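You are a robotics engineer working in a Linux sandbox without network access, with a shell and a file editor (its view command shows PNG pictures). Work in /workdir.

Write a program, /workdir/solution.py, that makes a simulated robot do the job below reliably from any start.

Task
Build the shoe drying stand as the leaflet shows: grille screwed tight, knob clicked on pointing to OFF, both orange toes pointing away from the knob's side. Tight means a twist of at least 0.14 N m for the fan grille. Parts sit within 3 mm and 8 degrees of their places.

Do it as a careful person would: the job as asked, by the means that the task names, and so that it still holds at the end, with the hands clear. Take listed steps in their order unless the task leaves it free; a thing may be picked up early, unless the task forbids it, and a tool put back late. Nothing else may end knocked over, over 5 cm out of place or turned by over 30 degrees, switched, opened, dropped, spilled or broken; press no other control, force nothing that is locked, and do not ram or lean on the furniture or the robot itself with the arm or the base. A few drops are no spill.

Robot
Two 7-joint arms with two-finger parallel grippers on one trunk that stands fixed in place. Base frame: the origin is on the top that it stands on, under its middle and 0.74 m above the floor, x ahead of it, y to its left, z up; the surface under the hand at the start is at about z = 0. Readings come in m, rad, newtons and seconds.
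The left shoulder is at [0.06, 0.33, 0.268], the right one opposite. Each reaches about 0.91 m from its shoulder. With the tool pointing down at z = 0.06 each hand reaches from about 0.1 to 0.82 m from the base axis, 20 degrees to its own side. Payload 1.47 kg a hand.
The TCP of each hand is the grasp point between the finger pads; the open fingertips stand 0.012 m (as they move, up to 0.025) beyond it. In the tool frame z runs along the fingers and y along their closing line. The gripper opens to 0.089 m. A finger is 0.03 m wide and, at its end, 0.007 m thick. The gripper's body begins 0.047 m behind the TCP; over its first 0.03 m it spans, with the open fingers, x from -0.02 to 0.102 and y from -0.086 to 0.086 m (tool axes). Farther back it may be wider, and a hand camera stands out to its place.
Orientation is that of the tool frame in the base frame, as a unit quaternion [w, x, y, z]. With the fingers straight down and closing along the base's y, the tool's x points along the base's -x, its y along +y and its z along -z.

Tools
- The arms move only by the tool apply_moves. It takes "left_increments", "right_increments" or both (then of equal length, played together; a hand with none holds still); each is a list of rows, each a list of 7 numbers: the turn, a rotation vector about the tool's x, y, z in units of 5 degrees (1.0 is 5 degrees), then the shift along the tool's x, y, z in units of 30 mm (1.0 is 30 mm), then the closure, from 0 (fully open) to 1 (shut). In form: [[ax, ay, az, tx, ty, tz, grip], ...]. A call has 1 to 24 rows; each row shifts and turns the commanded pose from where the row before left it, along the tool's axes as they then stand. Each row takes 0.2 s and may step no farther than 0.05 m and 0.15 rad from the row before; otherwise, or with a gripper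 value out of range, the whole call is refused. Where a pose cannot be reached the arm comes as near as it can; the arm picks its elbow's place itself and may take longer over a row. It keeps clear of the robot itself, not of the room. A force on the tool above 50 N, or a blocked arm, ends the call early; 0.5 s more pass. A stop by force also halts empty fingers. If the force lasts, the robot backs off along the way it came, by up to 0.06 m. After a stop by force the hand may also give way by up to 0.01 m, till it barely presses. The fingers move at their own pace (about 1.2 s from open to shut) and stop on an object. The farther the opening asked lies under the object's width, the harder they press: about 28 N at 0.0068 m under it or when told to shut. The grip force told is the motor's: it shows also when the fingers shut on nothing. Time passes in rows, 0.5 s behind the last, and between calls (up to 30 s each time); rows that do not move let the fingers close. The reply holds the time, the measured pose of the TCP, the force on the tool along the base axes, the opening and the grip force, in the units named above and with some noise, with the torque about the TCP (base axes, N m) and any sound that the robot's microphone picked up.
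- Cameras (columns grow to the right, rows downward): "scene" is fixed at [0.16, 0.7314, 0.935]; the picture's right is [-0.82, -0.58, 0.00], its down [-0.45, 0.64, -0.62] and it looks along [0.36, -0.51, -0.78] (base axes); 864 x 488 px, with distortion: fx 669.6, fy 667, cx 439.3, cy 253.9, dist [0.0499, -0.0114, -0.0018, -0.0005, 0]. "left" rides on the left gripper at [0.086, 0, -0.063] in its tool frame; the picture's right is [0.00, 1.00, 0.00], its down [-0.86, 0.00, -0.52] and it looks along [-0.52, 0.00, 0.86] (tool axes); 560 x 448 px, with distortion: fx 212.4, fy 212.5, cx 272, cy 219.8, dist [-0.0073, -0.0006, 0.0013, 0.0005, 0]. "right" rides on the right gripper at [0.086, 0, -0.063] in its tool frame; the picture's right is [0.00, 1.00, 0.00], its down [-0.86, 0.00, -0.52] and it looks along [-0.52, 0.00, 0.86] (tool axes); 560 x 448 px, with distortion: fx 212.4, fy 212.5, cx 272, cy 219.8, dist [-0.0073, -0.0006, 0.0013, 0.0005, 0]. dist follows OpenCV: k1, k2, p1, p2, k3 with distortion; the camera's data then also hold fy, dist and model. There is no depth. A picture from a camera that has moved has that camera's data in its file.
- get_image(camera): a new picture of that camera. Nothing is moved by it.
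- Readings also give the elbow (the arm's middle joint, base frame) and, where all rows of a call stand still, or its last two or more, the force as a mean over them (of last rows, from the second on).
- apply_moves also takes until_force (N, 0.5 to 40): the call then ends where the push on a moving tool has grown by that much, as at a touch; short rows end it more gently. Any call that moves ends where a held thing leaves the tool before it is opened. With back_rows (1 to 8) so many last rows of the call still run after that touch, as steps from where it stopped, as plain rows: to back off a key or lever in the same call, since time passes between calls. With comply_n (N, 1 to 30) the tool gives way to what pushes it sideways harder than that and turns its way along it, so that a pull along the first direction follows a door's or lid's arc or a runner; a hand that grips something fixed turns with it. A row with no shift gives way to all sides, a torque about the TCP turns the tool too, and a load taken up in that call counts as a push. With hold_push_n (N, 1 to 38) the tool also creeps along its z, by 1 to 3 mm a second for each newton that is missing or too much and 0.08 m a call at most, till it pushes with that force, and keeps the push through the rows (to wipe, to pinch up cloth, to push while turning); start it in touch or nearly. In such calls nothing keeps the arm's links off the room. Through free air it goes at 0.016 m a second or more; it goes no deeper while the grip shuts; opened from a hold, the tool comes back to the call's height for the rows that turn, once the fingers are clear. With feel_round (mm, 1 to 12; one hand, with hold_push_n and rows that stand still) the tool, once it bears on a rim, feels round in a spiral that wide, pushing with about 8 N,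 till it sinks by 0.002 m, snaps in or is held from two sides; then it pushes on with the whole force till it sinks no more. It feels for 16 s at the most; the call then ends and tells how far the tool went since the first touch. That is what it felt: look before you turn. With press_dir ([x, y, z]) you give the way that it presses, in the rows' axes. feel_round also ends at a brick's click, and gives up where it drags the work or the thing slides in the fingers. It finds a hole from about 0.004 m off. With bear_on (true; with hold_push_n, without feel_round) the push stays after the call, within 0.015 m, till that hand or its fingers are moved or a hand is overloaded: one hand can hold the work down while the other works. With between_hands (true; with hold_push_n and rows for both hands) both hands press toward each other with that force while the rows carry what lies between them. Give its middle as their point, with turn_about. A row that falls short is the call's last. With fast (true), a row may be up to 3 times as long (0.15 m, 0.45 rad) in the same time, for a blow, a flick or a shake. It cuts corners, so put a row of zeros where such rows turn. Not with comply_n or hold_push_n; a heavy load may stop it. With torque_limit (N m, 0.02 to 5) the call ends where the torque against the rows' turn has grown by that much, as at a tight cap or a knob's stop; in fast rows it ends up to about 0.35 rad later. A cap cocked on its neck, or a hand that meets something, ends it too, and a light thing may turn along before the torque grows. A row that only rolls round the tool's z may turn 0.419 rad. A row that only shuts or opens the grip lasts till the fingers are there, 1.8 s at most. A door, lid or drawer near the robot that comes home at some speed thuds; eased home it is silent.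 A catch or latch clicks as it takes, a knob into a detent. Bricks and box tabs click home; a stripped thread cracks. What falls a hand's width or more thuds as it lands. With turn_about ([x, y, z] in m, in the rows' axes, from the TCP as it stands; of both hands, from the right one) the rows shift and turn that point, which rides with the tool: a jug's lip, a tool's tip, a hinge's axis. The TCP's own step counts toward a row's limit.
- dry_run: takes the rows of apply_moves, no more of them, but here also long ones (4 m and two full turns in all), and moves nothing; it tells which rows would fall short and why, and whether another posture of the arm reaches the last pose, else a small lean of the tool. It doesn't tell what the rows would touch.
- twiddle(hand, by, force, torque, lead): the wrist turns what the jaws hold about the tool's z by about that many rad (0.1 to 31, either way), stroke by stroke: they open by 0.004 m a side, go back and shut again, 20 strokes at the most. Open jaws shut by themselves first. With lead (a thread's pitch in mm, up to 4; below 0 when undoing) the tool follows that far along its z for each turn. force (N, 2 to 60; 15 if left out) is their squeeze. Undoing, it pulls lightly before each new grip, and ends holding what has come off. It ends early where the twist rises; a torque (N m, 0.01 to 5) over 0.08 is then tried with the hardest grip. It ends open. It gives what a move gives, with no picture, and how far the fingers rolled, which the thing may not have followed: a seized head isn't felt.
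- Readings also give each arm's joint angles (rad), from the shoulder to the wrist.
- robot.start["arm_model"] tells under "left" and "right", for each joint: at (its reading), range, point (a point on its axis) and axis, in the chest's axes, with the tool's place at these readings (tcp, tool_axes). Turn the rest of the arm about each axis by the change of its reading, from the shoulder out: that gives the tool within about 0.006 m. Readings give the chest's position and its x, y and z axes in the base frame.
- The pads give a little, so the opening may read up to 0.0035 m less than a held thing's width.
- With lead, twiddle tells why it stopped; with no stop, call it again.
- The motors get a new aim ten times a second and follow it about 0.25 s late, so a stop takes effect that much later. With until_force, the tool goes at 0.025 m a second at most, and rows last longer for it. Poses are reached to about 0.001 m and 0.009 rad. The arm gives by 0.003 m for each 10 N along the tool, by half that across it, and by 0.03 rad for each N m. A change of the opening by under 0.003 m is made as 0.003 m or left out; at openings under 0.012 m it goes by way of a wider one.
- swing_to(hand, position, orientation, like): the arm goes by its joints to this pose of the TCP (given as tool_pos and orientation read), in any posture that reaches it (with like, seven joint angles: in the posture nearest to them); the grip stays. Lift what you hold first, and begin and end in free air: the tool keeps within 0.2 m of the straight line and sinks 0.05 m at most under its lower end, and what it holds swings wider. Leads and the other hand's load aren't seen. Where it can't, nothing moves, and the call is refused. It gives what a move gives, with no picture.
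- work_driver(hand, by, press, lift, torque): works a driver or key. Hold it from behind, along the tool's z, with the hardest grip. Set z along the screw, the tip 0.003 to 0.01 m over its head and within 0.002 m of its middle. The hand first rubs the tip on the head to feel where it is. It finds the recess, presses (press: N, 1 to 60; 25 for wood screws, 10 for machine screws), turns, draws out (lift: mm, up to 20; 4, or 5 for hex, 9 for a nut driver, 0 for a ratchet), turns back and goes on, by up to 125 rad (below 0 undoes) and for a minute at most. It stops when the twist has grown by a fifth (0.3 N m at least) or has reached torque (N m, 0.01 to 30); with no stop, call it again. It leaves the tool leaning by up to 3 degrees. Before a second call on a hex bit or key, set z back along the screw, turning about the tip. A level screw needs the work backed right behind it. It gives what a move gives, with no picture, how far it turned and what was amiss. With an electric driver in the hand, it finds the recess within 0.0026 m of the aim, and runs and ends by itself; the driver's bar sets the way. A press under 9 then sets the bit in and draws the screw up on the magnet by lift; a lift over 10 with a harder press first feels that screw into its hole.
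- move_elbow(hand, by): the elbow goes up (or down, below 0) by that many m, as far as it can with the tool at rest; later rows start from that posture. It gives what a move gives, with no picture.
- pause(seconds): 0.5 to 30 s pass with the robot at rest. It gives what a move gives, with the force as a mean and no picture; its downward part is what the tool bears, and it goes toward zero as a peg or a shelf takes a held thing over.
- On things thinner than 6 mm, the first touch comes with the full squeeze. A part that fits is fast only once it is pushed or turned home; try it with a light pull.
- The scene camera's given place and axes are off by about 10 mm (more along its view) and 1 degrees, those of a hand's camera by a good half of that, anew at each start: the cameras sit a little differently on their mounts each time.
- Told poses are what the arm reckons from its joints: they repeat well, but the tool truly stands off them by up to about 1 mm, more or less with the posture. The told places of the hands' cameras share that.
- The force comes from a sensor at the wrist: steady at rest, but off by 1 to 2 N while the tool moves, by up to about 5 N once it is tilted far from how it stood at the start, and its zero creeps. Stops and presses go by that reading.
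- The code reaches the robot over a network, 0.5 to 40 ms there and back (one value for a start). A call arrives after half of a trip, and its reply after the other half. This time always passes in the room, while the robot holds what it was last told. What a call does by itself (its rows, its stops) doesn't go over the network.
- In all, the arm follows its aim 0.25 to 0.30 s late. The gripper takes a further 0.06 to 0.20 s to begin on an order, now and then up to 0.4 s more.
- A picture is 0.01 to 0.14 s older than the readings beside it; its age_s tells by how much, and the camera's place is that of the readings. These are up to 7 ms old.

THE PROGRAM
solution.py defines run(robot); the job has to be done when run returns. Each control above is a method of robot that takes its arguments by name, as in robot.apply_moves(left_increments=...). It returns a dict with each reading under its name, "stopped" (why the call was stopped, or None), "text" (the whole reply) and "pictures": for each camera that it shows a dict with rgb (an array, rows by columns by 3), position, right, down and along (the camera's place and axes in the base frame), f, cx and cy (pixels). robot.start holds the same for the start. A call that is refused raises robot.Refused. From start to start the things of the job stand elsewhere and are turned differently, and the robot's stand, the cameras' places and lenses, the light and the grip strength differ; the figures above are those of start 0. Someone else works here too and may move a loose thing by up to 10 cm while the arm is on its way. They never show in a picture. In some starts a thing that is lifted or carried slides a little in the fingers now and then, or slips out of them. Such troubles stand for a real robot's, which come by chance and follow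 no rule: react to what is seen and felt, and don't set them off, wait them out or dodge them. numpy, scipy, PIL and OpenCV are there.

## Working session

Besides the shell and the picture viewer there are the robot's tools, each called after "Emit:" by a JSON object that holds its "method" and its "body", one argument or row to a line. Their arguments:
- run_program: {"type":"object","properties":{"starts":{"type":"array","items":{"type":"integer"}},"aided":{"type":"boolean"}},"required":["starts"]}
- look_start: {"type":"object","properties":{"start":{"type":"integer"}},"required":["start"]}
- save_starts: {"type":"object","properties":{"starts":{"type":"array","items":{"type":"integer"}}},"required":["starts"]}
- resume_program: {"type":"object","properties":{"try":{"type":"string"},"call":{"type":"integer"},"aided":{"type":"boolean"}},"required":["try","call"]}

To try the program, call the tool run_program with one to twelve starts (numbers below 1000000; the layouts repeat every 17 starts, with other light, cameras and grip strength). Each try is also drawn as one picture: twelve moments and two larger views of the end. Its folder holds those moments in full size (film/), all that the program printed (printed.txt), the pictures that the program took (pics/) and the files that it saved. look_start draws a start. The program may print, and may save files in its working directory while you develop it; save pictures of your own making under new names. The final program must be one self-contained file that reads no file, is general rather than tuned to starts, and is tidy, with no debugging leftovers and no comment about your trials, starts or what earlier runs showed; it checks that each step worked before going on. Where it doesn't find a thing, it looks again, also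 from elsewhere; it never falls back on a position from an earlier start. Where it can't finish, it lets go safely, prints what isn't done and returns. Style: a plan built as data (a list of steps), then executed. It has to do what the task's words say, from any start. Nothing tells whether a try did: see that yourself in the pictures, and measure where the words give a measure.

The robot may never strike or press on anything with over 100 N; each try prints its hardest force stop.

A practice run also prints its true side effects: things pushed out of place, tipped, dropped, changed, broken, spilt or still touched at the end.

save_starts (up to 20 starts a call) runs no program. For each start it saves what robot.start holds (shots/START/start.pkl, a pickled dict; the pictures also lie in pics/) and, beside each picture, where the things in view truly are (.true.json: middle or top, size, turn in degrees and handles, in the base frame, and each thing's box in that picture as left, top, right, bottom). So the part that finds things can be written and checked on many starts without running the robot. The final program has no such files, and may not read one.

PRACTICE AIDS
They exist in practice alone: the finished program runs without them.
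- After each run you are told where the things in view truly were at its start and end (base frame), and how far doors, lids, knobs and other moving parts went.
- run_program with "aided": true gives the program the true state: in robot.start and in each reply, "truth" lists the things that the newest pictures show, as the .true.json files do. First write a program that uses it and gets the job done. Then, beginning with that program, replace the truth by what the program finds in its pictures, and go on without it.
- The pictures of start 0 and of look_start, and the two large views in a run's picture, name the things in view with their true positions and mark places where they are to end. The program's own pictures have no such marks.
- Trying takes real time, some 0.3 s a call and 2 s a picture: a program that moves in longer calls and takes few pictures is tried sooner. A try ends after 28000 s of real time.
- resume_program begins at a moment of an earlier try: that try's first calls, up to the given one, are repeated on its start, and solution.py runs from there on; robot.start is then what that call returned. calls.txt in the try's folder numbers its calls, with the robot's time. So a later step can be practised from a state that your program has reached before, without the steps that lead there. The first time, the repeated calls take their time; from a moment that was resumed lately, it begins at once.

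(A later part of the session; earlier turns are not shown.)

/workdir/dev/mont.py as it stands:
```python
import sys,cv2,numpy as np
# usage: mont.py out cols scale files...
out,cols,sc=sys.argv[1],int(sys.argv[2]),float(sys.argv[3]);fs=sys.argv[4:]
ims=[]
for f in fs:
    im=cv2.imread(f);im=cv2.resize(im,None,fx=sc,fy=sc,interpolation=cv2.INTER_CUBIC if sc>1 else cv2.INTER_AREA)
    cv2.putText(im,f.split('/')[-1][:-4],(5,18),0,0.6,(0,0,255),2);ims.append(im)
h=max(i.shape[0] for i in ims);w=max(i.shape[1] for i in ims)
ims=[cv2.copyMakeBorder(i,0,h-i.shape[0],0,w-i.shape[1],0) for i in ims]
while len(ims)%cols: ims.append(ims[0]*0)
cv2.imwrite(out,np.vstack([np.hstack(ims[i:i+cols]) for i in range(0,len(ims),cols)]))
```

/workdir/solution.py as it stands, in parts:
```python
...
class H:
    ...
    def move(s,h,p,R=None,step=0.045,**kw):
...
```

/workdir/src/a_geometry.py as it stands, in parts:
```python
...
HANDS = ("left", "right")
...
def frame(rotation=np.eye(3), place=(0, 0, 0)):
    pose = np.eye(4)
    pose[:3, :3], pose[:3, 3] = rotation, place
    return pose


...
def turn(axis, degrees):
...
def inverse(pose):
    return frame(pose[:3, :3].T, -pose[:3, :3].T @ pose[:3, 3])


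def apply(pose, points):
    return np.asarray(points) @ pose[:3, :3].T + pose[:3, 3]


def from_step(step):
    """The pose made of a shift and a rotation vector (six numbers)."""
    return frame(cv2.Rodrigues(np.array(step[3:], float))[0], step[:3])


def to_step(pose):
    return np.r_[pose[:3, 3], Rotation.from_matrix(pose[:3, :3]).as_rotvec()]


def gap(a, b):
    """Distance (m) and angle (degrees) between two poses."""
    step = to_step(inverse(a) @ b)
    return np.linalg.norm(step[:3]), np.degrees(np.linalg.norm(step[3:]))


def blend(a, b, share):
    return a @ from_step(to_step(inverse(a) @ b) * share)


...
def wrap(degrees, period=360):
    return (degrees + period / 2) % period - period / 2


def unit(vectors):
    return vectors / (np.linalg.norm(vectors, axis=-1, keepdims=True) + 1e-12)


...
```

View /workdir/pics/m.jpg

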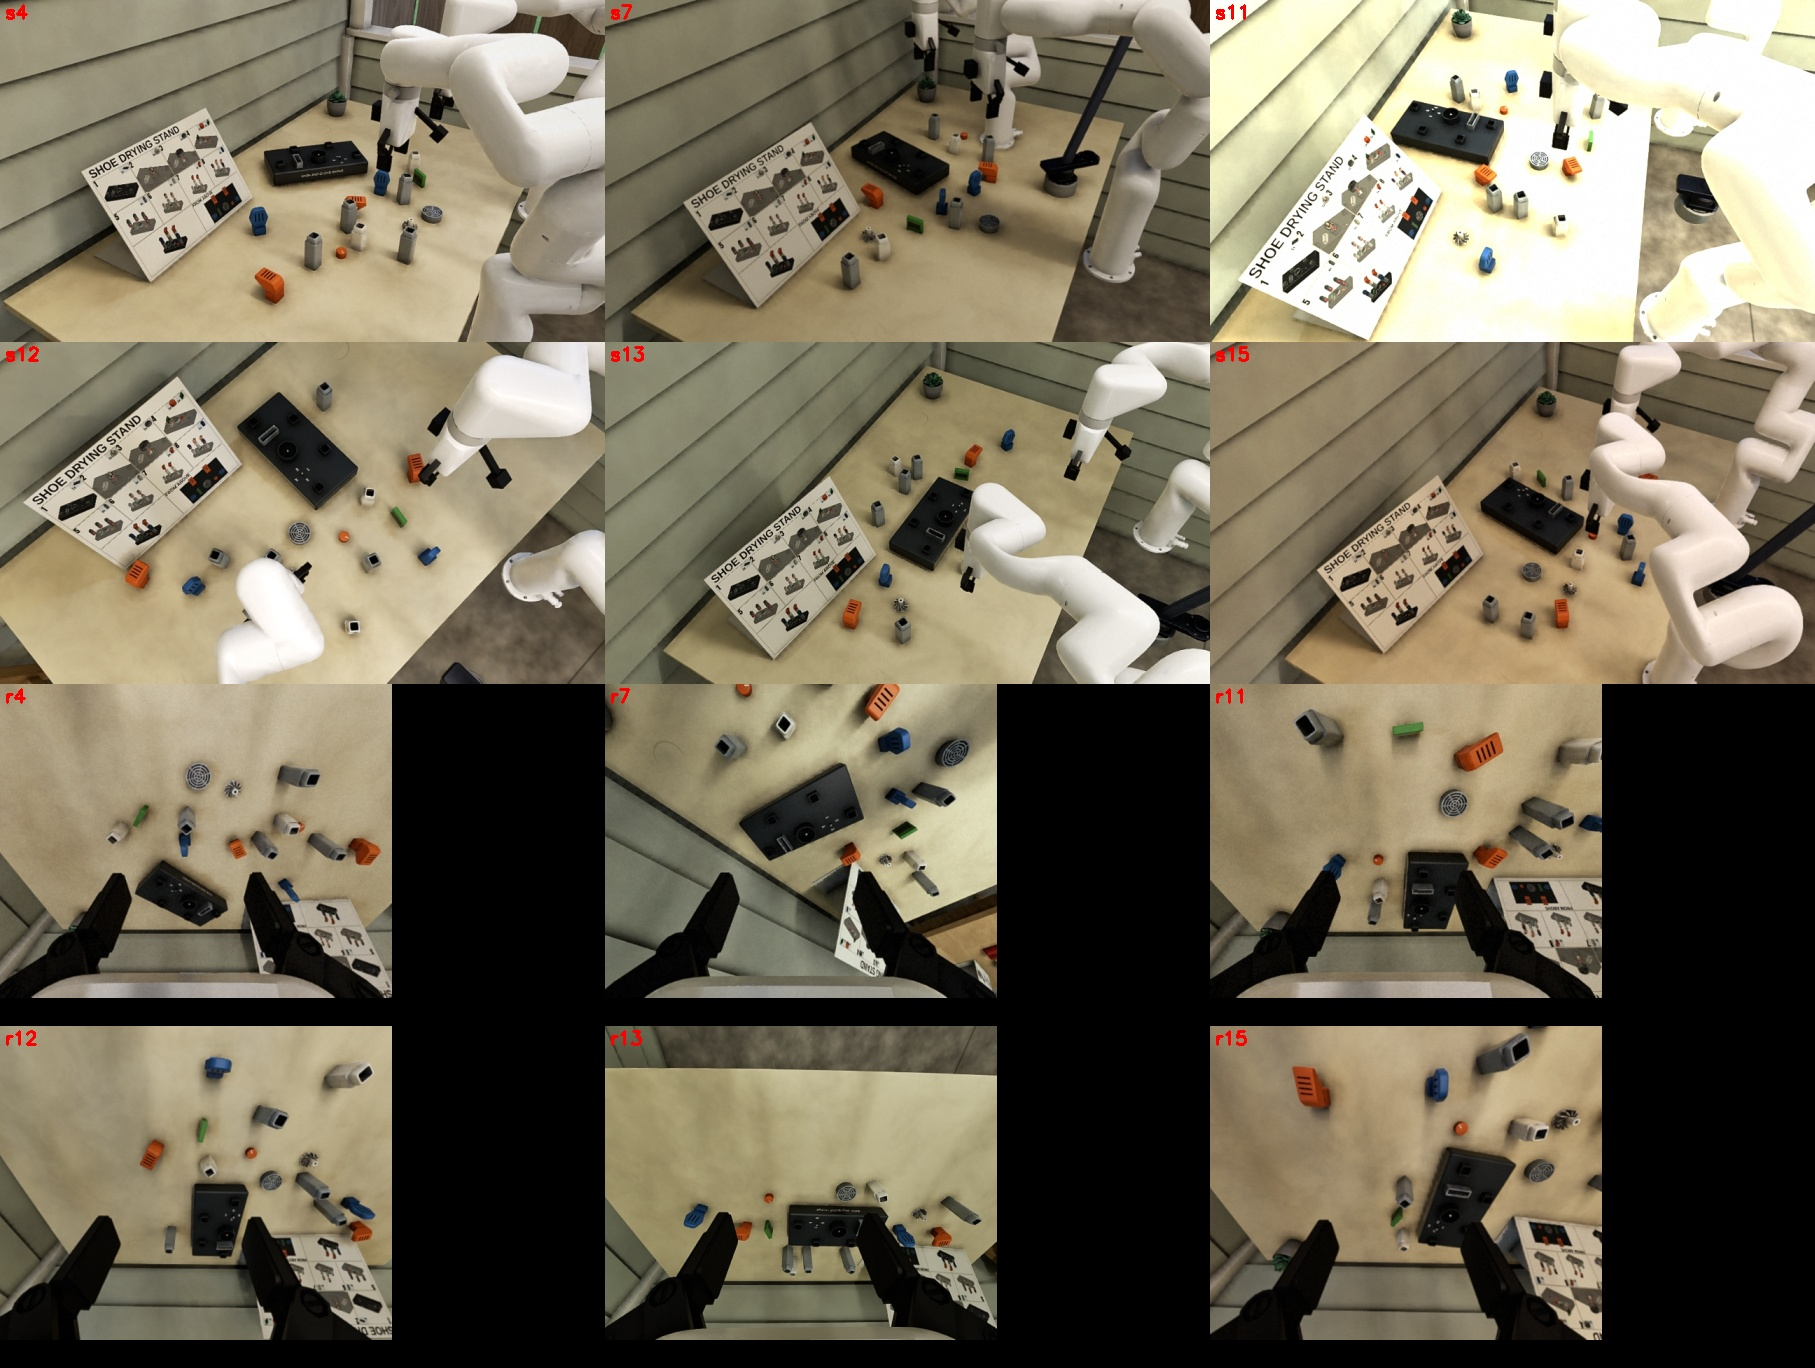

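```bash
cd /workdir; df -h . | tail -1; cat > src/c_arm.py <<'E'


# ---------------------------------------------------------------- moving an arm

FULL_OPENING = 0.0889
STRETCH = 0.640
FLIP = turn("x", 180)
RADIUS, AZIMUTH, HEIGHT, ROLL = 0, 1, 2, 5


class Trouble(Exception):
    """Something did not go as planned; the step has to be planned anew from what is seen."""


class Arm:
    """One arm. Its ways are laid out in polar form about its shoulder:
    radius, azimuth, height, two angles of lean, and the roll of the camera away from outward.
    """

    def __init__(self, robot, hand, readings):
        self.robot, self.hand, self.readings = robot, hand, readings
        self.side = 1 if hand == "left" else -1
        chest = frame(np.array(readings["chest axes"]).T, readings["chest position"])
        self.shoulder = apply(chest, readings["arm_model"][hand]["point"][1])
        self.closure = 0.0

    @property
    def pose(self):
        w, x, y, z = self.readings[self.hand + "_orientation"]
        return frame(Rotation.from_quat([x, y, z, w]).as_matrix(), self.readings[self.hand + "_tool_pos"])

    @property
    def opening(self):
        return self.readings[self.hand + "_opening"]

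    @property
    def here(self):
        """The present pose in polar form, with the roll wound as the wrist is."""
        polar = self.polar(self.pose)
        wrist = self.side * np.degrees(self.readings[self.hand + "_joint angles"][6])
        polar[ROLL] = wrist + wrap(polar[ROLL] - wrist)
        return polar

    def polar(self, poses):
        x, y = np.moveaxis(poses[..., :2, 3] - self.shoulder[:2], -1, 0)
        azimuth = np.arctan2(y, x)
        local = spin(-azimuth[..., None] * [0, 0, 1]) @ poses[..., :3, :3] @ FLIP[:3, :3]
        up = local[..., 2]
        lean = unit(np.cross([0, 0, 1], up)) * np.arccos(np.clip(up[..., 2:], -1, 1))
        rest = spin(-lean) @ local
        roll = np.arctan2(rest[..., 1, 0], rest[..., 0, 0])
        return np.stack([np.hypot(x, y), np.degrees(azimuth), poses[..., 2, 3],
                         np.degrees(lean[..., 0]), np.degrees(lean[..., 1]), np.degrees(roll)], -1)

    def poses(self, polar):
        angle = np.radians(polar)
        result = np.zeros(polar.shape[:-1] + (4, 4))
        result[..., :3, :3] = (spin(angle[..., [AZIMUTH]] * [0, 0, 1]) @ spin(angle[..., 3:] * [1, 1, 0])
                               @ spin(angle[..., [ROLL]] * [0, 0, 1]) @ FLIP[:3, :3])
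        result[..., 0, 3] = self.shoulder[0] + polar[..., RADIUS] * np.cos(angle[..., AZIMUTH])
        result[..., 1, 3] = self.shoulder[1] + polar[..., RADIUS] * np.sin(angle[..., AZIMUTH])
        result[..., 2, 3], result[..., 3, 3] = polar[..., HEIGHT], 1
        return result

    @staticmethod
    def wrist_offset(polar):
        """From the TCP to the wrist's centre: outward, sideways, up."""
        up = spin(np.radians(polar[..., 3:]) * [1, 1, 0])[..., 2]
        return 0.247 * up + 0.076 * unit(up * up[..., :1] - [1, 0, 0])

    def radius_range(self, polar):
        """The least and the greatest radius at which this height and lean can be had."""
        out, across, up = np.moveaxis(self.wrist_offset(polar), -1, 0)
        rise = polar[..., HEIGHT] + up - self.shoulder[2]
        return 0.14 - out, np.sqrt(np.maximum(STRETCH ** 2 - across ** 2 - rise ** 2, 0)) - out

    def within_reach(self, polar):
        result = np.array(polar, float)
        result[..., RADIUS] = np.clip(result[..., RADIUS], *self.radius_range(result))
        return result

    def leg(self, start, end, step=0.04):
        """Polar waypoints from start to end, each no more than a row from the one before."""
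        fine = self.within_reach(np.linspace(start, end, 41))
        poses = self.poses(fine)
        moved = np.linalg.norm(np.diff(poses[:, :3, 3], axis=0), axis=1)
        turned = np.linalg.norm(np.diff(poses[:, :3, :3], axis=0), axis=(1, 2)) / np.sqrt(2)
        rows = np.r_[0, np.cumsum(np.maximum(moved / step, turned / 0.125) + 1e-6)]
        marks = np.linspace(0, rows[-1], int(np.ceil(rows[-1])) + 1)[1:]
        return np.stack([np.interp(marks, rows, column) for column in fine.T], -1)

    def command(self, control, **arguments):
        reply = getattr(self.robot, control)(**arguments)
        self.readings.update(reply)
        return reply

    def rows(self, poses):
        steps = [to_step(inverse(a) @ b) for a, b in zip([self.pose, *poses], poses)]
        return [np.r_[np.degrees(step[3:]) / 5, step[:3] / 0.03, self.closure].tolist() for step in steps]

    def play(self, rows, **options):
        return self.command("apply_moves", **{self.hand + "_increments": rows}, **options)

    def stand(self, count, **options):
        return self.play([[0.0] * 6 + [self.closure]] * count, **options)

    def follow(self, waypoints):
        """Move through free air; being stopped or falling short is trouble."""
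        for part in np.array_split(self.poses(waypoints), -(-len(waypoints) // 24)):
            stopped = self.play(self.rows(list(part)))["stopped"]
            distance, angle = gap(self.pose, part[-1])
            if stopped or distance > 0.008 or angle > 1.4:
                raise Trouble(f"the {self.hand} arm did not get there: {stopped or 'it fell short'}")

    def go(self, target, step=0.02, **options):
        """A short straight move."""
        start = self.pose
        distance, angle = gap(start, target)
        count = min(int(max(distance / step, angle / 7)) + 1, 24)
        return self.play(self.rows([blend(start, target, (i + 1) / count) for i in range(count)]), **options)

    def set_opening(self, width):
        self.closure = float(np.clip(1 - width / FULL_OPENING, 0, 1))
        return self.stand(1)
E
python - <<'E'
import re
s=open('/workdir/src/a_geometry.py').read()
s=s.replace('''def from_step(step):
    """The pose made of a shift and a rotation vector (six numbers)."""
    return frame(cv2.Rodrigues(np.array(step[3:], float))[0], step[:3])
''','''def spin(vectors):
    """Rotation matrices for rotation vectors."""
    vectors = np.array(vectors, float)
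    return Rotation.from_rotvec(vectors.reshape(-1, 3)).as_matrix().reshape(vectors.shape + (3,))


def from_step(step):
    """The pose made of a shift and a rotation vector (six numbers)."""
    return frame(spin(step[3:]), step[:3])
''')
open('/workdir/src/a_geometry.py','w').write(s)
E
cat > dev/ex_survey.py <<'E'

import pickle
def run(robot):
    R=dict(robot.start); arms={h:Arm(robot,h,R) for h in HANDS}; log=[]
    def snap(a,tag):
        r=a.command('get_image',camera=a.hand); p=dict(r['pictures'][a.hand]); p.pop('rgb')
        log.append(dict(tag=tag,hand=a.hand,pic=p,read={k:v for k,v in R.items() if k.startswith(('left','right'))}))
    def to(a,r,az,z,roll):
        t=np.array([r,az*a.side,z,0,0,roll*a.side],float)
        try: a.follow(a.leg(a.here,t))
        except Trouble as e: print(a.hand,t,e,a.here.round(2))
        log.append(dict(tag='at',hand=a.hand,t=t,here=a.here,q=R[a.hand+'_joint angles'],elbow=R[a.hand+'_elbow']))
    l,r=arms['left'],arms['right']
    log.append(dict(tag='start',start={k:v for k,v in robot.start.items() if k!='pictures'}))
    to(r,0.28,-10,0.36,-140); to(r,0.28,60,0.36,-140)
    for a in (l,r):
        for pose in [(0.40,-25,0.34,-150),(0.40,-15,0.34,-90),(0.38,-15,0.34,-10),(0.40,-35,0.34,60),(0.44,-35,0.34,145),(0.56,-35,0.33,100),(0.56,-30,0.33,-140)]:
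            to(a,*pose); snap(a,'view')
        to(a,0.28,-10,0.36,-100); to(a,0.28,60,0.36,-100)
    robot.get_image(camera='scene')
    pickle.dump(log,open('log.pkl','wb'))
E
cat src/a_geometry.py src/c_arm.py dev/ex_survey.py > solution.py; python -c "
exec(open('solution.py').read())
d=pickle.load(open('shots/0/start.pkl','rb'));a=Arm(None,'right',d);print(a.here,a.shoulder,np.abs(a.poses(a.here)-a.pose).max());print(a.leg(a.here,np.array([.28,-60,.36,0,-30,140])).round(2));print(a.radius_range(np.array([0,0,.07,0,-55,0.])))"
```

```text
/dev/vda        252G  2.3G   79G   3% /
[  0.41731328  25.26323802   0.3002       0.          -0.
 154.73676198] [ 0.06  -0.33   0.268] 1.2246467991473532e-16
[[  0.41  19.98   0.3    0.    -1.86 153.82]
 [  0.4   14.59   0.31   0.    -3.75 152.89]
 [  0.39   9.09   0.31   0.    -5.69 151.94]
 [  0.38   3.47   0.32   0.    -7.67 150.97]
 [  0.37  -2.26   0.32   0.    -9.68 149.98]
 [  0.36  -8.     0.32   0.   -11.7  148.99]
 [  0.35 -13.75   0.33   0.   -13.73 147.99]
 [  0.35 -19.5    0.33   0.   -15.75 147.  ]
 [  0.34 -25.26   0.34   0.   -17.78 146.  ]
 [  0.33 -31.03   0.34   0.   -19.81 145.01]
 [  0.32 -36.8    0.34   0.   -21.84 144.01]
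 [  0.31 -42.59   0.35   0.   -23.87 143.01]
 [  0.32 -48.38   0.35   0.   -25.91 142.01]
 [  0.32 -54.18   0.36   0.   -27.95 141.01]
 [  0.33 -60.     0.36   0.   -30.   140.  ]]
(np.float64(0.3859223641019845), np.float64(0.8748406955513224))
```

Emit:
{"method": "run_program", "body": {
  "starts": [17,24,28]
}}

```text
start 17: the program ran to its end; ended at 60 s after 37 calls; force stops 0; side effects: none; picture: runs/010_start17/film.png
truly, at the start (base frame, m): drying stand base middle [0.504, 0.044, 0.039], turned -97.0 degrees; long air duct middle [0.301, 0.311, 0.048], turned 38.0 degrees; long air duct middle [0.218, -0.067, 0.048], turned 143.0 degrees; long air duct middle [0.503, 0.373, 0.048], turned -61.0 degrees; long air duct middle [0.246, -0.208, 0.048], turned 141.0 degrees; short air duct middle [0.447, 0.265, 0.036], turned 178.0 degrees; shoe nozzle middle [0.363, 0.02, 0.029], turned 158.0 degrees; glove paddle middle [0.584, 0.39, 0.04], turned -71.0 degrees; short air duct middle [0.448, -0.169, 0.036], turned -86.0 degrees; shoe nozzle middle [0.466, -0.321, 0.029], turned 21.0 degrees; glove paddle middle [0.334, -0.183, 0.04], turned -9.0 degrees; fan wheel middle [0.412, 0.41, 0.017], turned 48.0 degrees; odor filter middle [0.347, -0.09, 0.023], turned 68.0 degrees; fan grille middle [0.166, 0.112, 0.011], turned 49.0 degrees; timer knob middle [0.312, 0.119, 0.009], turned 160.0 degrees
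truly, at the end (base frame, m): drying stand base middle [0.504, 0.044, 0.039], turned -97.0 degrees; long air duct middle [0.301, 0.311, 0.048], turned 38.0 degrees; long air duct middle [0.503, 0.373, 0.048], turned -61.0 degrees; long air duct middle [0.246, -0.208, 0.048], turned 141.0 degrees; short air duct middle [0.447, 0.265, 0.036], turned 178.0 degrees; shoe nozzle middle [0.363, 0.02, 0.029], turned 158.0 degrees; glove paddle middle [0.584, 0.39, 0.04], turned -71.0 degrees; short air duct middle [0.448, -0.169, 0.036], turned -86.0 degrees; shoe nozzle middle [0.466, -0.321, 0.029], turned 21.0 degrees; glove paddle middle [0.334, -0.183, 0.04], turned -9.0 degrees; fan wheel middle [0.412, 0.41, 0.017], turned 48.0 degrees; odor filter middle [0.347, -0.09, 0.023], turned 68.0 degrees; fan grille middle [0.166, 0.112, 0.011], turned 49.0 degrees; timer knob middle [0.312, 0.119, 0.009], turned 160.0 degrees

start 24: the program ran to its end; ended at 60 s after 37 calls; force stops 0; side effects: none; picture: runs/010_start24/film.png
truly, at the start (base frame, m): drying stand base middle [0.455, -0.272, 0.039], turned 118.0 degrees; long air duct middle [0.383, 0.067, 0.048], turned 146.0 degrees; long air duct middle [0.275, -0.424, 0.048], turned 133.0 degrees; long air duct middle [0.712, 0.194, 0.048], turned -57.0 degrees; long air duct middle [0.149, -0.22, 0.048], turned 171.0 degrees; short air duct middle [0.614, 0.122, 0.036], turned -82.0 degrees; shoe nozzle middle [0.587, -0.107, 0.029], turned -144.0 degrees; glove paddle middle [0.398, -0.005, 0.04], turned -117.0 degrees; short air duct middle [0.238, -0.305, 0.036], turned 139.0 degrees; shoe nozzle middle [0.198, -0.116, 0.029], turned -123.0 degrees; glove paddle middle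 [0.268, -0.064, 0.04], turned 28.0 degrees; fan wheel middle [0.633, 0.041, 0.017], turned 13.0 degrees; odor filter middle [0.5, 0.052, 0.023], turned 42.0 degrees; fan grille middle [0.292, 0.101, 0.011], turned 132.0 degrees; timer knob middle [0.168, -0.389, 0.009], turned 2.0 degrees
truly, at the end (base frame, m): drying stand base middle [0.455, -0.272, 0.039], turned 118.0 degrees; long air duct middle [0.383, 0.067, 0.048], turned 146.0 degrees; long air duct middle [0.275, -0.424, 0.048], turned 133.0 degrees; long air duct middle [0.712, 0.194, 0.048], turned -57.0 degrees; long air duct middle [0.149, -0.22, 0.048], turned 171.0 degrees; short air duct middle [0.614, 0.122, 0.036], turned -82.0 degrees; shoe nozzle middle [0.587, -0.107, 0.029], turned -144.0 degrees; glove paddle middle [0.398, -0.005, 0.04], turned -117.0 degrees; short air duct middle [0.238, -0.305, 0.036], turned 139.0 degrees; shoe nozzle middle [0.198, -0.116, 0.029], turned -123.0 degrees; glove paddle middle [0.268, -0.064, 0.04], turned 28.0 degrees; fan wheel middle [0.633, 0.041, 0.017], turned 13.0 degrees; odor filter middle [0.5, 0.052, 0.023], turned 42.0 degrees; fan grille middle [0.292, 0.101, 0.011], turned 132.0 degrees; timer knob middle [0.168, -0.389, 0.009], turned 2.0 degrees; succulent middle [0.198, -0.735, 0.053], turned -155.0 degrees

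start 28: the program ran to its end; ended at 61 s after 37 calls; force stops 0; side effects: none; picture: runs/010_start28/film.png
truly, at the start (base frame, m): drying stand base middle [0.752, -0.074, 0.039], turned -2.0 degrees; long air duct middle [0.533, 0.141, 0.048], turned -39.0 degrees; long air duct middle [0.788, -0.252, 0.048], turned 156.0 degrees; long air duct middle [0.458, 0.142, 0.048], turned -54.0 degrees; long air duct middle [0.315, -0.299, 0.048], turned -63.0 degrees; short air duct middle [0.344, 0.168, 0.036], turned 113.0 degrees; shoe nozzle middle [0.583, 0.067, 0.029], turned 65.0 degrees; glove paddle middle [0.499, 0.314, 0.04], turned 83.0 degrees; short air duct middle [0.718, -0.232, 0.036], turned 26.0 degrees; shoe nozzle middle [0.348, -0.028, 0.029], turned 35.0 degrees; glove paddle middle [0.624, -0.352, 0.04], turned 35.0 degrees; fan wheel middle [0.59, 0.258, 0.017], turned -67.0 degrees; odor filter middle [0.313, -0.157, 0.023], turned -173.0 degrees; fan grille middle [0.45, -0.047, 0.011], turned -23.0 degrees; timer knob middle [0.618, -0.233, 0.009], turned 124.0 degrees
truly, at the end (base frame, m): drying stand base middle [0.752, -0.074, 0.039], turned -2.0 degrees; long air duct middle [0.533, 0.141, 0.048], turned -39.0 degrees; long air duct middle [0.788, -0.252, 0.048], turned 156.0 degrees; long air duct middle [0.458, 0.142, 0.048], turned -54.0 degrees; long air duct middle [0.315, -0.299, 0.048], turned -63.0 degrees; short air duct middle [0.344, 0.168, 0.036], turned 113.0 degrees; shoe nozzle middle [0.583, 0.067, 0.029], turned 65.0 degrees; glove paddle middle [0.499, 0.314, 0.04], turned 83.0 degrees; short air duct middle [0.718, -0.232, 0.036], turned 26.0 degrees; shoe nozzle middle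 [0.348, -0.028, 0.029], turned 35.0 degrees; glove paddle middle [0.624, -0.352, 0.04], turned 35.0 degrees; fan wheel middle [0.59, 0.258, 0.017], turned -67.0 degrees; odor filter middle [0.313, -0.157, 0.023], turned -173.0 degrees; fan grille middle [0.45, -0.047, 0.011], turned -23.0 degrees; timer knob middle [0.618, -0.233, 0.009], turned 124.0 degrees
```

```bash
cd /workdir; ls runs/010_start24/pics | head -40 | tr '\n' ' '; cat runs/010_start*/printed.txt; python -c "
import pickle,numpy as np
np.set_printoptions(suppress=True,precision=2,linewidth=150)
for l in pickle.load(open('runs/010_start24/log.pkl','rb')):
    if l['tag']=='at': print(l['hand'],l['t'][[0,1,2,5]],(l['here']-l['t'])*[1000,1,1000,1,1,1],np.degrees(l['q']).round(),l['elbow'])
"; python dev/mont.py pics/m.jpg 4 0.75 $(ls runs/010_start24/pics/*.png | tail -15)
```

```text
000_left.json 000_left.png 000_right.json 000_right.png 000_scene.json 000_scene.png 005_left.json 005_left.png 007_left.json 007_left.png 010_left.json 010_left.png 012_left.json 012_left.png 014_left.json 014_left.png 017_left.json 017_left.png 021_left.json 021_left.png 026_right.json 026_right.png 028_right.json 028_right.png 031_right.json 031_right.png 033_right.json 033_right.png 035_right.json 035_right.png 038_right.json 038_right.png 042_right.json 042_right.png 045_scene.json 045_scene.png right [  0.28  10.     0.36 140.  ] [-0.36  0.02  0.1   0.15  0.06 -0.29] [  50.  -44.  -25.  127.  -17.   93. -119.] [-0.0312, -0.4741, 0.5121]
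right [  0.28 -60.     0.36 140.  ] [ 0.63  0.08  0.5  -0.07 -0.25  0.1 ] [ 12. -59. -37. 125. -32. 105. -99.] [-0.1571, -0.4091, 0.4559]
left [   0.4   -25.      0.34 -150.  ] [ 0.19  0.05  0.4  -0.15 -0.21  0.23] [  36.  -16.   -9.  114.   -2.   81. -148.] [0.0411, 0.354, 0.564]
left [  0.4  -15.     0.34 -90.  ] [ 0.35  0.01  0.5  -0.02  0.16  0.03] [ 24. -15.  -7. 114.  -2.  81. -88.] [0.0389, 0.3472, 0.564]
left [  0.38 -15.     0.34 -10.  ] [-0.63 -0.01  0.2   0.22  0.12  0.05] [ 13. -19.   2. 118.   0.  81. -10.] [0.0139, 0.339, 0.5621]
left [  0.4  -35.     0.34  60.  ] [-0.51 -0.1   0.1   0.16  0.17 -0.41] [ 13. -16.  19. 114.   5.  81.  55.] [0.0221, 0.321, 0.5629]
left [  0.44 -35.     0.34 145.  ] [ 0.4   0.11  0.    0.   -0.23  0.26] [  3.  -9.  29. 107.   4.  81. 142.] [0.059, 0.305, 0.565]
left [  0.56 -35.     0.33 100.  ] [-0.54 -0.12  0.8  -0.17  0.19 -0.2 ] [ 10.  19.  33.  78. -10.  85. 106.] [0.192, 0.2788, 0.5301]
left [   0.56  -30.      0.33 -140.  ] [ 0.16 -0.02  0.7  -0.15 -0.38 -0.11] [ -17.   30.   67.   78.  -28.   89. -123.] [0.232, 0.3321, 0.5111]
left [   0.28  -10.      0.36 -100.  ] [-0.73 -0.11  0.7   0.08 -0.08  0.16] [ -47.  -51.   33.  127.   25.   98. -131.] [-0.0547, 0.1661, 0.488]
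left [   0.28   60.      0.36 -100.  ] [ 0.74 -0.06  1.    0.25 -0.07  0.08] [ -82.  -39.   14.  128.    9.   91. -111.] [0.0509, 0.183, 0.527]
right [  0.4   25.     0.34 150.  ] [ 0.15 -0.04  0.7   0.    0.26 -0.01] [  73.  -21.  -39.  114.  -13.   83. -138.] [0.0729, -0.402, 0.5569]
right [ 0.4  15.    0.34 90.  ] [-0.32  0.05 -1.   -0.02 -0.16  0.07] [ 57. -19. -35. 114. -11.  82. -80.] [0.0539, -0.3951, 0.5589]
right [ 0.38 15.    0.34 10.  ] [ 0.44  0.06  0.3  -0.13 -0.22 -0.35] [ 43. -21. -23. 118.  -8.  82.  -2.] [0.0299, -0.387, 0.5589]
right [  0.4   35.     0.34 -60.  ] [-0.48  0.07  1.1   0.01  0.16 -0.03] [ 41. -15.  -6. 114.  -1.  81.  61.] [0.0431, -0.3511, 0.5641]
right [   0.44   35.      0.34 -145.  ] [ 0.53 -0.   -0.3   0.34 -0.12 -0.2 ] [ 32.  -8.   3. 107.   1.  81. 145.] [0.0699, -0.321, 0.565]
right [   0.56   35.      0.33 -100.  ] [-0.21 -0.04 -0.3  -0.03  0.36  0.61] [36. 17. -1. 78.  0. 85. 99.] [0.1721, -0.251, 0.5321]
right [  0.56  30.     0.33 140.  ] [ 0.35  0.08  0.1  -0.19  0.13 -0.07] [  11.   19.   24.   78.   -8.   85. -135.] [0.192, -0.2818, 0.5311]
right [  0.28  10.     0.36 100.  ] [-1.26 -0.19 -1.    0.24  0.08 -0.02] [  -5.  -39.    9.  129.    6.   90. -107.] [-0.0831, -0.3099, 0.529]
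right [  0.28 -60.     0.36 100.  ] [ 0.69  0.15 -0.5   0.25  0.07 -0.27] [-36. -40. -15. 128.  -9.  91. -88.] [-0.0679, -0.253, 0.526]
```

View /workdir/pics/m.jpg

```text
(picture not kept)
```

Emit:
{"method": "run_program", "body": {
  "starts": [18,19,20,21,22,23,25]
}}

```text
start 18: the program ran to its end; ended at 62 s after 37 calls; force stops 0; side effects: none; picture: runs/011_start18/film.png
truly, at the start (base frame, m): drying stand base middle [0.564, -0.054, 0.039], turned -91.0 degrees; long air duct middle [0.597, 0.277, 0.048], turned -13.0 degrees; long air duct middle [0.329, -0.096, 0.048], turned 147.0 degrees; long air duct middle [0.607, 0.366, 0.048], turned -63.0 degrees; long air duct middle [0.613, -0.374, 0.048], turned 39.0 degrees; short air duct middle [0.52, 0.186, 0.036], turned -15.0 degrees; shoe nozzle middle [0.383, 0.008, 0.029], turned 1.0 degrees; glove paddle middle [0.507, 0.296, 0.04], turned -89.0 degrees; short air duct middle [0.431, -0.462, 0.036], turned -151.0 degrees; shoe nozzle middle [0.39, -0.25, 0.029], turned -86.0 degrees; glove paddle middle [0.654, -0.284, 0.04], turned 70.0 degrees; fan wheel middle [0.756, -0.114, 0.017], turned 122.0 degrees; odor filter middle [0.621, 0.184, 0.023], turned 147.0 degrees; fan grille middle [0.406, 0.266, 0.011], turned 110.0 degrees; timer knob middle [0.501, -0.356, 0.009], turned 128.0 degrees
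truly, at the end (base frame, m): drying stand base middle [0.564, -0.054, 0.039], turned -91.0 degrees; long air duct middle [0.597, 0.277, 0.048], turned -13.0 degrees; long air duct middle [0.329, -0.096, 0.048], turned 147.0 degrees; long air duct middle [0.607, 0.366, 0.048], turned -63.0 degrees; long air duct middle [0.613, -0.374, 0.048], turned 39.0 degrees; short air duct middle [0.52, 0.186, 0.036], turned -15.0 degrees; shoe nozzle middle [0.383, 0.008, 0.029], turned 1.0 degrees; glove paddle middle [0.507, 0.296, 0.04], turned -89.0 degrees; short air duct middle [0.431, -0.462, 0.036], turned -151.0 degrees; shoe nozzle middle [0.39, -0.25, 0.029], turned -86.0 degrees; glove paddle middle [0.654, -0.284, 0.04], turned 70.0 degrees; fan wheel middle [0.756, -0.114, 0.017], turned 122.0 degrees; odor filter middle [0.621, 0.184, 0.023], turned 147.0 degrees; fan grille middle [0.406, 0.266, 0.011], turned 110.0 degrees; timer knob middle [0.501, -0.356, 0.009], turned 128.0 degrees

start 19: the program ran to its end; ended at 60 s after 37 calls; force stops 0; side effects: none; picture: runs/011_start19/film.png
truly, at the start (base frame, m): drying stand base middle [0.606, -0.025, 0.039], turned -88.0 degrees; long air duct middle [0.565, 0.358, 0.048], turned 48.0 degrees; long air duct middle [0.778, -0.128, 0.048], turned -165.0 degrees; long air duct middle [0.337, 0.296, 0.048], turned 44.0 degrees; long air duct middle [0.642, -0.24, 0.048], turned -127.0 degrees; short air duct middle [0.728, 0.25, 0.036], turned -154.0 degrees; shoe nozzle middle [0.615, 0.244, 0.029], turned -100.0 degrees; glove paddle middle [0.389, 0.148, 0.04], turned 16.0 degrees; short air duct middle [0.703, -0.413, 0.036], turned -41.0 degrees; shoe nozzle middle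 [0.563, -0.267, 0.029], turned -166.0 degrees; glove paddle middle [0.36, -0.326, 0.04], turned 77.0 degrees; fan wheel middle [0.442, 0.069, 0.017], turned -108.0 degrees; odor filter middle [0.626, -0.339, 0.023], turned -105.0 degrees; fan grille middle [0.288, -0.074, 0.011], turned 149.0 degrees; timer knob middle [0.47, -0.05, 0.009], turned 98.0 degrees
truly, at the end (base frame, m): drying stand base middle [0.606, -0.025, 0.039], turned -88.0 degrees; long air duct middle [0.565, 0.358, 0.048], turned 48.0 degrees; long air duct middle [0.778, -0.128, 0.048], turned -165.0 degrees; long air duct middle [0.337, 0.296, 0.048], turned 44.0 degrees; long air duct middle [0.642, -0.24, 0.048], turned -127.0 degrees; short air duct middle [0.728, 0.25, 0.036], turned -154.0 degrees; shoe nozzle middle [0.615, 0.244, 0.029], turned -100.0 degrees; glove paddle middle [0.389, 0.148, 0.04], turned 16.0 degrees; short air duct middle [0.703, -0.413, 0.036], turned -41.0 degrees; shoe nozzle middle [0.563, -0.267, 0.029], turned -166.0 degrees; glove paddle middle [0.36, -0.326, 0.04], turned 77.0 degrees; fan wheel middle [0.442, 0.069, 0.017], turned -108.0 degrees; odor filter middle [0.626, -0.339, 0.023], turned -105.0 degrees; fan grille middle [0.288, -0.074, 0.011], turned 149.0 degrees; timer knob middle [0.47, -0.05, 0.009], turned 98.0 degrees

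start 20: the program ran to its end; ended at 60 s after 37 calls; force stops 0; side effects: none; picture: runs/011_start20/film.png
truly, at the start (base frame, m): drying stand base middle [0.49, 0.05, 0.039], turned -90.0 degrees; long air duct middle [0.66, -0.021, 0.048], turned -147.0 degrees; long air duct middle [0.471, -0.164, 0.048], turned -87.0 degrees; long air duct middle [0.351, 0.2, 0.048], turned 124.0 degrees; long air duct middle [0.346, -0.033, 0.048], turned 80.0 degrees; short air duct middle [0.305, 0.325, 0.036], turned -13.0 degrees; shoe nozzle middle [0.222, 0.135, 0.029], turned -157.0 degrees; glove paddle middle [0.551, 0.44, 0.04], turned -171.0 degrees; short air duct middle [0.467, -0.25, 0.036], turned 173.0 degrees; shoe nozzle middle [0.72, -0.14, 0.029], turned -26.0 degrees; glove paddle middle [0.617, -0.131, 0.04], turned -151.0 degrees; fan wheel middle [0.326, 0.397, 0.017], turned -64.0 degrees; odor filter middle [0.256, -0.195, 0.023], turned 58.0 degrees; fan grille middle [0.445, 0.356, 0.011], turned 115.0 degrees; timer knob middle [0.324, -0.307, 0.009], turned 16.0 degrees; leaflet middle [0.782, 0.354, 0.133], turned -98.0 degrees
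truly, at the end (base frame, m): drying stand base middle [0.49, 0.05, 0.039], turned -90.0 degrees; long air duct middle [0.66, -0.021, 0.048], turned -147.0 degrees; long air duct middle [0.471, -0.164, 0.048], turned -87.0 degrees; long air duct middle [0.351, 0.2, 0.048], turned 124.0 degrees; long air duct middle [0.346, -0.033, 0.048], turned 80.0 degrees; short air duct middle [0.305, 0.325, 0.036], turned -13.0 degrees; shoe nozzle middle [0.222, 0.135, 0.029], turned -157.0 degrees; glove paddle middle [0.551, 0.44, 0.04], turned -171.0 degrees; short air duct middle [0.467, -0.25, 0.036], turned 173.0 degrees; shoe nozzle middle [0.72, -0.14, 0.029], turned -26.0 degrees; glove paddle middle [0.617, -0.131, 0.04], turned -151.0 degrees; fan wheel middle [0.326, 0.397, 0.017], turned -64.0 degrees; fan grille middle [0.445, 0.356, 0.011], turned 115.0 degrees; timer knob middle [0.324, -0.307, 0.009], turned 16.0 degrees

start 21: the program ran to its end; ended at 62 s after 37 calls; force stops 0; side effects: none; picture: runs/011_start21/film.png
truly, at the start (base frame, m): drying stand base middle [0.748, -0.189, 0.039], turned -132.0 degrees; long air duct middle [0.319, 0.074, 0.048], turned -1.0 degrees; long air duct middle [0.5, 0.046, 0.048], turned 155.0 degrees; long air duct middle [0.507, 0.223, 0.048], turned -5.0 degrees; long air duct middle [0.423, -0.169, 0.048], turned 132.0 degrees; short air duct middle [0.443, 0.096, 0.036], turned -177.0 degrees; shoe nozzle middle [0.54, 0.363, 0.029], turned -93.0 degrees; glove paddle middle [0.701, 0.189, 0.04], turned -128.0 degrees; short air duct middle [0.466, -0.361, 0.036], turned 124.0 degrees; shoe nozzle middle [0.516, -0.025, 0.029], turned 119.0 degrees; glove paddle middle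 [0.502, -0.178, 0.04], turned 5.0 degrees; fan wheel middle [0.356, -0.053, 0.017], turned 5.0 degrees; odor filter middle [0.42, -0.293, 0.023], turned -125.0 degrees; fan grille middle [0.324, -0.14, 0.011], turned 107.0 degrees; timer knob middle [0.464, 0.152, 0.009], turned 52.0 degrees
truly, at the end (base frame, m): drying stand base middle [0.748, -0.189, 0.039], turned -132.0 degrees; long air duct middle [0.319, 0.074, 0.048], turned -1.0 degrees; long air duct middle [0.5, 0.046, 0.048], turned 155.0 degrees; long air duct middle [0.507, 0.223, 0.048], turned -5.0 degrees; long air duct middle [0.423, -0.169, 0.048], turned 132.0 degrees; short air duct middle [0.443, 0.096, 0.036], turned -177.0 degrees; shoe nozzle middle [0.54, 0.363, 0.029], turned -93.0 degrees; glove paddle middle [0.701, 0.189, 0.04], turned -128.0 degrees; short air duct middle [0.466, -0.361, 0.036], turned 124.0 degrees; shoe nozzle middle [0.516, -0.025, 0.029], turned 119.0 degrees; glove paddle middle [0.502, -0.178, 0.04], turned 5.0 degrees; fan wheel middle [0.356, -0.053, 0.017], turned 5.0 degrees; odor filter middle [0.42, -0.293, 0.023], turned -125.0 degrees; fan grille middle [0.324, -0.14, 0.011], turned 107.0 degrees; timer knob middle [0.464, 0.152, 0.009], turned 52.0 degrees

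start 22: the program ran to its end; ended at 60 s after 37 calls; force stops 0; side effects: none; picture: runs/011_start22/film.png
truly, at the start (base frame, m): drying stand base middle [0.587, 0.062, 0.039], turned -89.0 degrees; long air duct middle [0.727, 0.343, 0.048], turned 166.0 degrees; long air duct middle [0.726, -0.099, 0.048], turned -117.0 degrees; long air duct middle [0.733, 0.075, 0.048], turned -47.0 degrees; long air duct middle [0.451, -0.126, 0.048], turned -4.0 degrees; short air duct middle [0.408, 0.435, 0.036], turned 138.0 degrees; shoe nozzle middle [0.439, -0.028, 0.029], turned 53.0 degrees; glove paddle middle [0.536, 0.289, 0.04], turned -155.0 degrees; short air duct middle [0.766, -0.376, 0.036], turned 62.0 degrees; shoe nozzle middle [0.757, -0.209, 0.029], turned -60.0 degrees; glove paddle middle [0.505, -0.273, 0.04], turned -45.0 degrees; fan wheel middle [0.402, 0.253, 0.017], turned 22.0 degrees; odor filter middle [0.303, -0.022, 0.023], turned -45.0 degrees; fan grille middle [0.43, -0.192, 0.011], turned 88.0 degrees; timer knob middle [0.416, 0.141, 0.009], turned -173.0 degrees
truly, at the end (base frame, m): drying stand base middle [0.587, 0.062, 0.039], turned -89.0 degrees; long air duct middle [0.727, 0.343, 0.048], turned 166.0 degrees; long air duct middle [0.726, -0.099, 0.048], turned -117.0 degrees; long air duct middle [0.733, 0.075, 0.048], turned -47.0 degrees; long air duct middle [0.451, -0.126, 0.048], turned -4.0 degrees; short air duct middle [0.408, 0.435, 0.036], turned 138.0 degrees; shoe nozzle middle [0.439, -0.028, 0.029], turned 53.0 degrees; glove paddle middle [0.536, 0.289, 0.04], turned -155.0 degrees; short air duct middle [0.766, -0.376, 0.036], turned 62.0 degrees; shoe nozzle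 middle [0.757, -0.209, 0.029], turned -60.0 degrees; glove paddle middle [0.505, -0.273, 0.04], turned -45.0 degrees; fan wheel middle [0.402, 0.253, 0.017], turned 22.0 degrees; odor filter middle [0.303, -0.022, 0.023], turned -45.0 degrees; fan grille middle [0.43, -0.192, 0.011], turned 88.0 degrees; timer knob middle [0.416, 0.141, 0.009], turned -173.0 degrees

start 23: the program ran to its end; ended at 61 s after 37 calls; force stops 0; side effects: none; picture: runs/011_start23/film.png
truly, at the start (base frame, m): drying stand base middle [0.612, 0.025, 0.039], turned -93.0 degrees; long air duct middle [0.504, 0.296, 0.048], turned 66.0 degrees; long air duct middle [0.779, -0.304, 0.048], turned 145.0 degrees; long air duct middle [0.356, 0.315, 0.048], turned 51.0 degrees; long air duct middle [0.859, -0.156, 0.048], turned -134.0 degrees; short air duct middle [0.453, 0.364, 0.036], turned 159.0 degrees; shoe nozzle middle [0.476, 0.153, 0.029], turned 21.0 degrees; glove paddle middle [0.655, 0.343, 0.04], turned 175.0 degrees; short air duct middle [0.807, -0.033, 0.036], turned 153.0 degrees; shoe nozzle middle [0.409, -0.225, 0.029], turned -82.0 degrees; glove paddle middle [0.683, -0.198, 0.04], turned -154.0 degrees; fan wheel middle [0.759, 0.142, 0.017], turned 41.0 degrees; odor filter middle [0.59, -0.288, 0.023], turned 122.0 degrees; fan grille middle [0.405, 0.03, 0.011], turned 74.0 degrees; timer knob middle [0.414, -0.09, 0.009], turned 171.0 degrees
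truly, at the end (base frame, m): drying stand base middle [0.612, 0.025, 0.039], turned -93.0 degrees; long air duct middle [0.504, 0.296, 0.048], turned 66.0 degrees; long air duct middle [0.779, -0.304, 0.048], turned 145.0 degrees; long air duct middle [0.356, 0.315, 0.048], turned 51.0 degrees; long air duct middle [0.859, -0.156, 0.048], turned -134.0 degrees; short air duct middle [0.453, 0.364, 0.036], turned 159.0 degrees; shoe nozzle middle [0.476, 0.153, 0.029], turned 21.0 degrees; glove paddle middle [0.655, 0.343, 0.04], turned 175.0 degrees; short air duct middle [0.807, -0.033, 0.036], turned 153.0 degrees; shoe nozzle middle [0.409, -0.225, 0.029], turned -82.0 degrees; glove paddle middle [0.683, -0.198, 0.04], turned -154.0 degrees; fan wheel middle [0.759, 0.142, 0.017], turned 41.0 degrees; odor filter middle [0.59, -0.288, 0.023], turned 122.0 degrees; fan grille middle [0.405, 0.03, 0.011], turned 74.0 degrees; timer knob middle [0.414, -0.09, 0.009], turned 171.0 degrees

start 25: the program ran to its end; ended at 62 s after 37 calls; force stops 0; side effects: none; picture: runs/011_start25/film.png
truly, at the start (base frame, m): drying stand base middle [0.647, 0.006, 0.039], turned -91.0 degrees; long air duct middle [0.422, 0.136, 0.048], turned -129.0 degrees; long air duct middle [0.719, -0.23, 0.048], turned -179.0 degrees; long air duct middle [0.828, -0.001, 0.048], turned 100.0 degrees; long air duct middle [0.659, -0.283, 0.048], turned 93.0 degrees; short air duct middle [0.703, 0.365, 0.036], turned -42.0 degrees; shoe nozzle middle [0.571, 0.237, 0.029], turned -37.0 degrees; glove paddle middle [0.762, 0.211, 0.04], turned 86.0 degrees; short air duct middle [0.524, -0.296, 0.036], turned 175.0 degrees; shoe nozzle middle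 [0.776, -0.366, 0.029], turned -132.0 degrees; glove paddle middle [0.497, -0.055, 0.04], turned -75.0 degrees; fan wheel middle [0.352, 0.121, 0.017], turned -24.0 degrees; odor filter middle [0.446, -0.139, 0.023], turned -131.0 degrees; fan grille middle [0.474, 0.05, 0.011], turned 61.0 degrees; timer knob middle [0.613, -0.223, 0.009], turned 142.0 degrees
truly, at the end (base frame, m): drying stand base middle [0.647, 0.006, 0.039], turned -91.0 degrees; long air duct middle [0.422, 0.136, 0.048], turned -129.0 degrees; long air duct middle [0.719, -0.23, 0.048], turned -179.0 degrees; long air duct middle [0.828, -0.001, 0.048], turned 100.0 degrees; long air duct middle [0.659, -0.283, 0.048], turned 93.0 degrees; short air duct middle [0.703, 0.365, 0.036], turned -42.0 degrees; shoe nozzle middle [0.571, 0.237, 0.029], turned -37.0 degrees; glove paddle middle [0.762, 0.211, 0.04], turned 86.0 degrees; short air duct middle [0.524, -0.296, 0.036], turned 175.0 degrees; shoe nozzle middle [0.776, -0.366, 0.029], turned -132.0 degrees; glove paddle middle [0.497, -0.055, 0.04], turned -75.0 degrees; fan wheel middle [0.352, 0.121, 0.017], turned -24.0 degrees; odor filter middle [0.446, -0.139, 0.023], turned -131.0 degrees; fan grille middle [0.474, 0.05, 0.011], turned 61.0 degrees; timer knob middle [0.613, -0.223, 0.009], turned 142.0 degrees
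```

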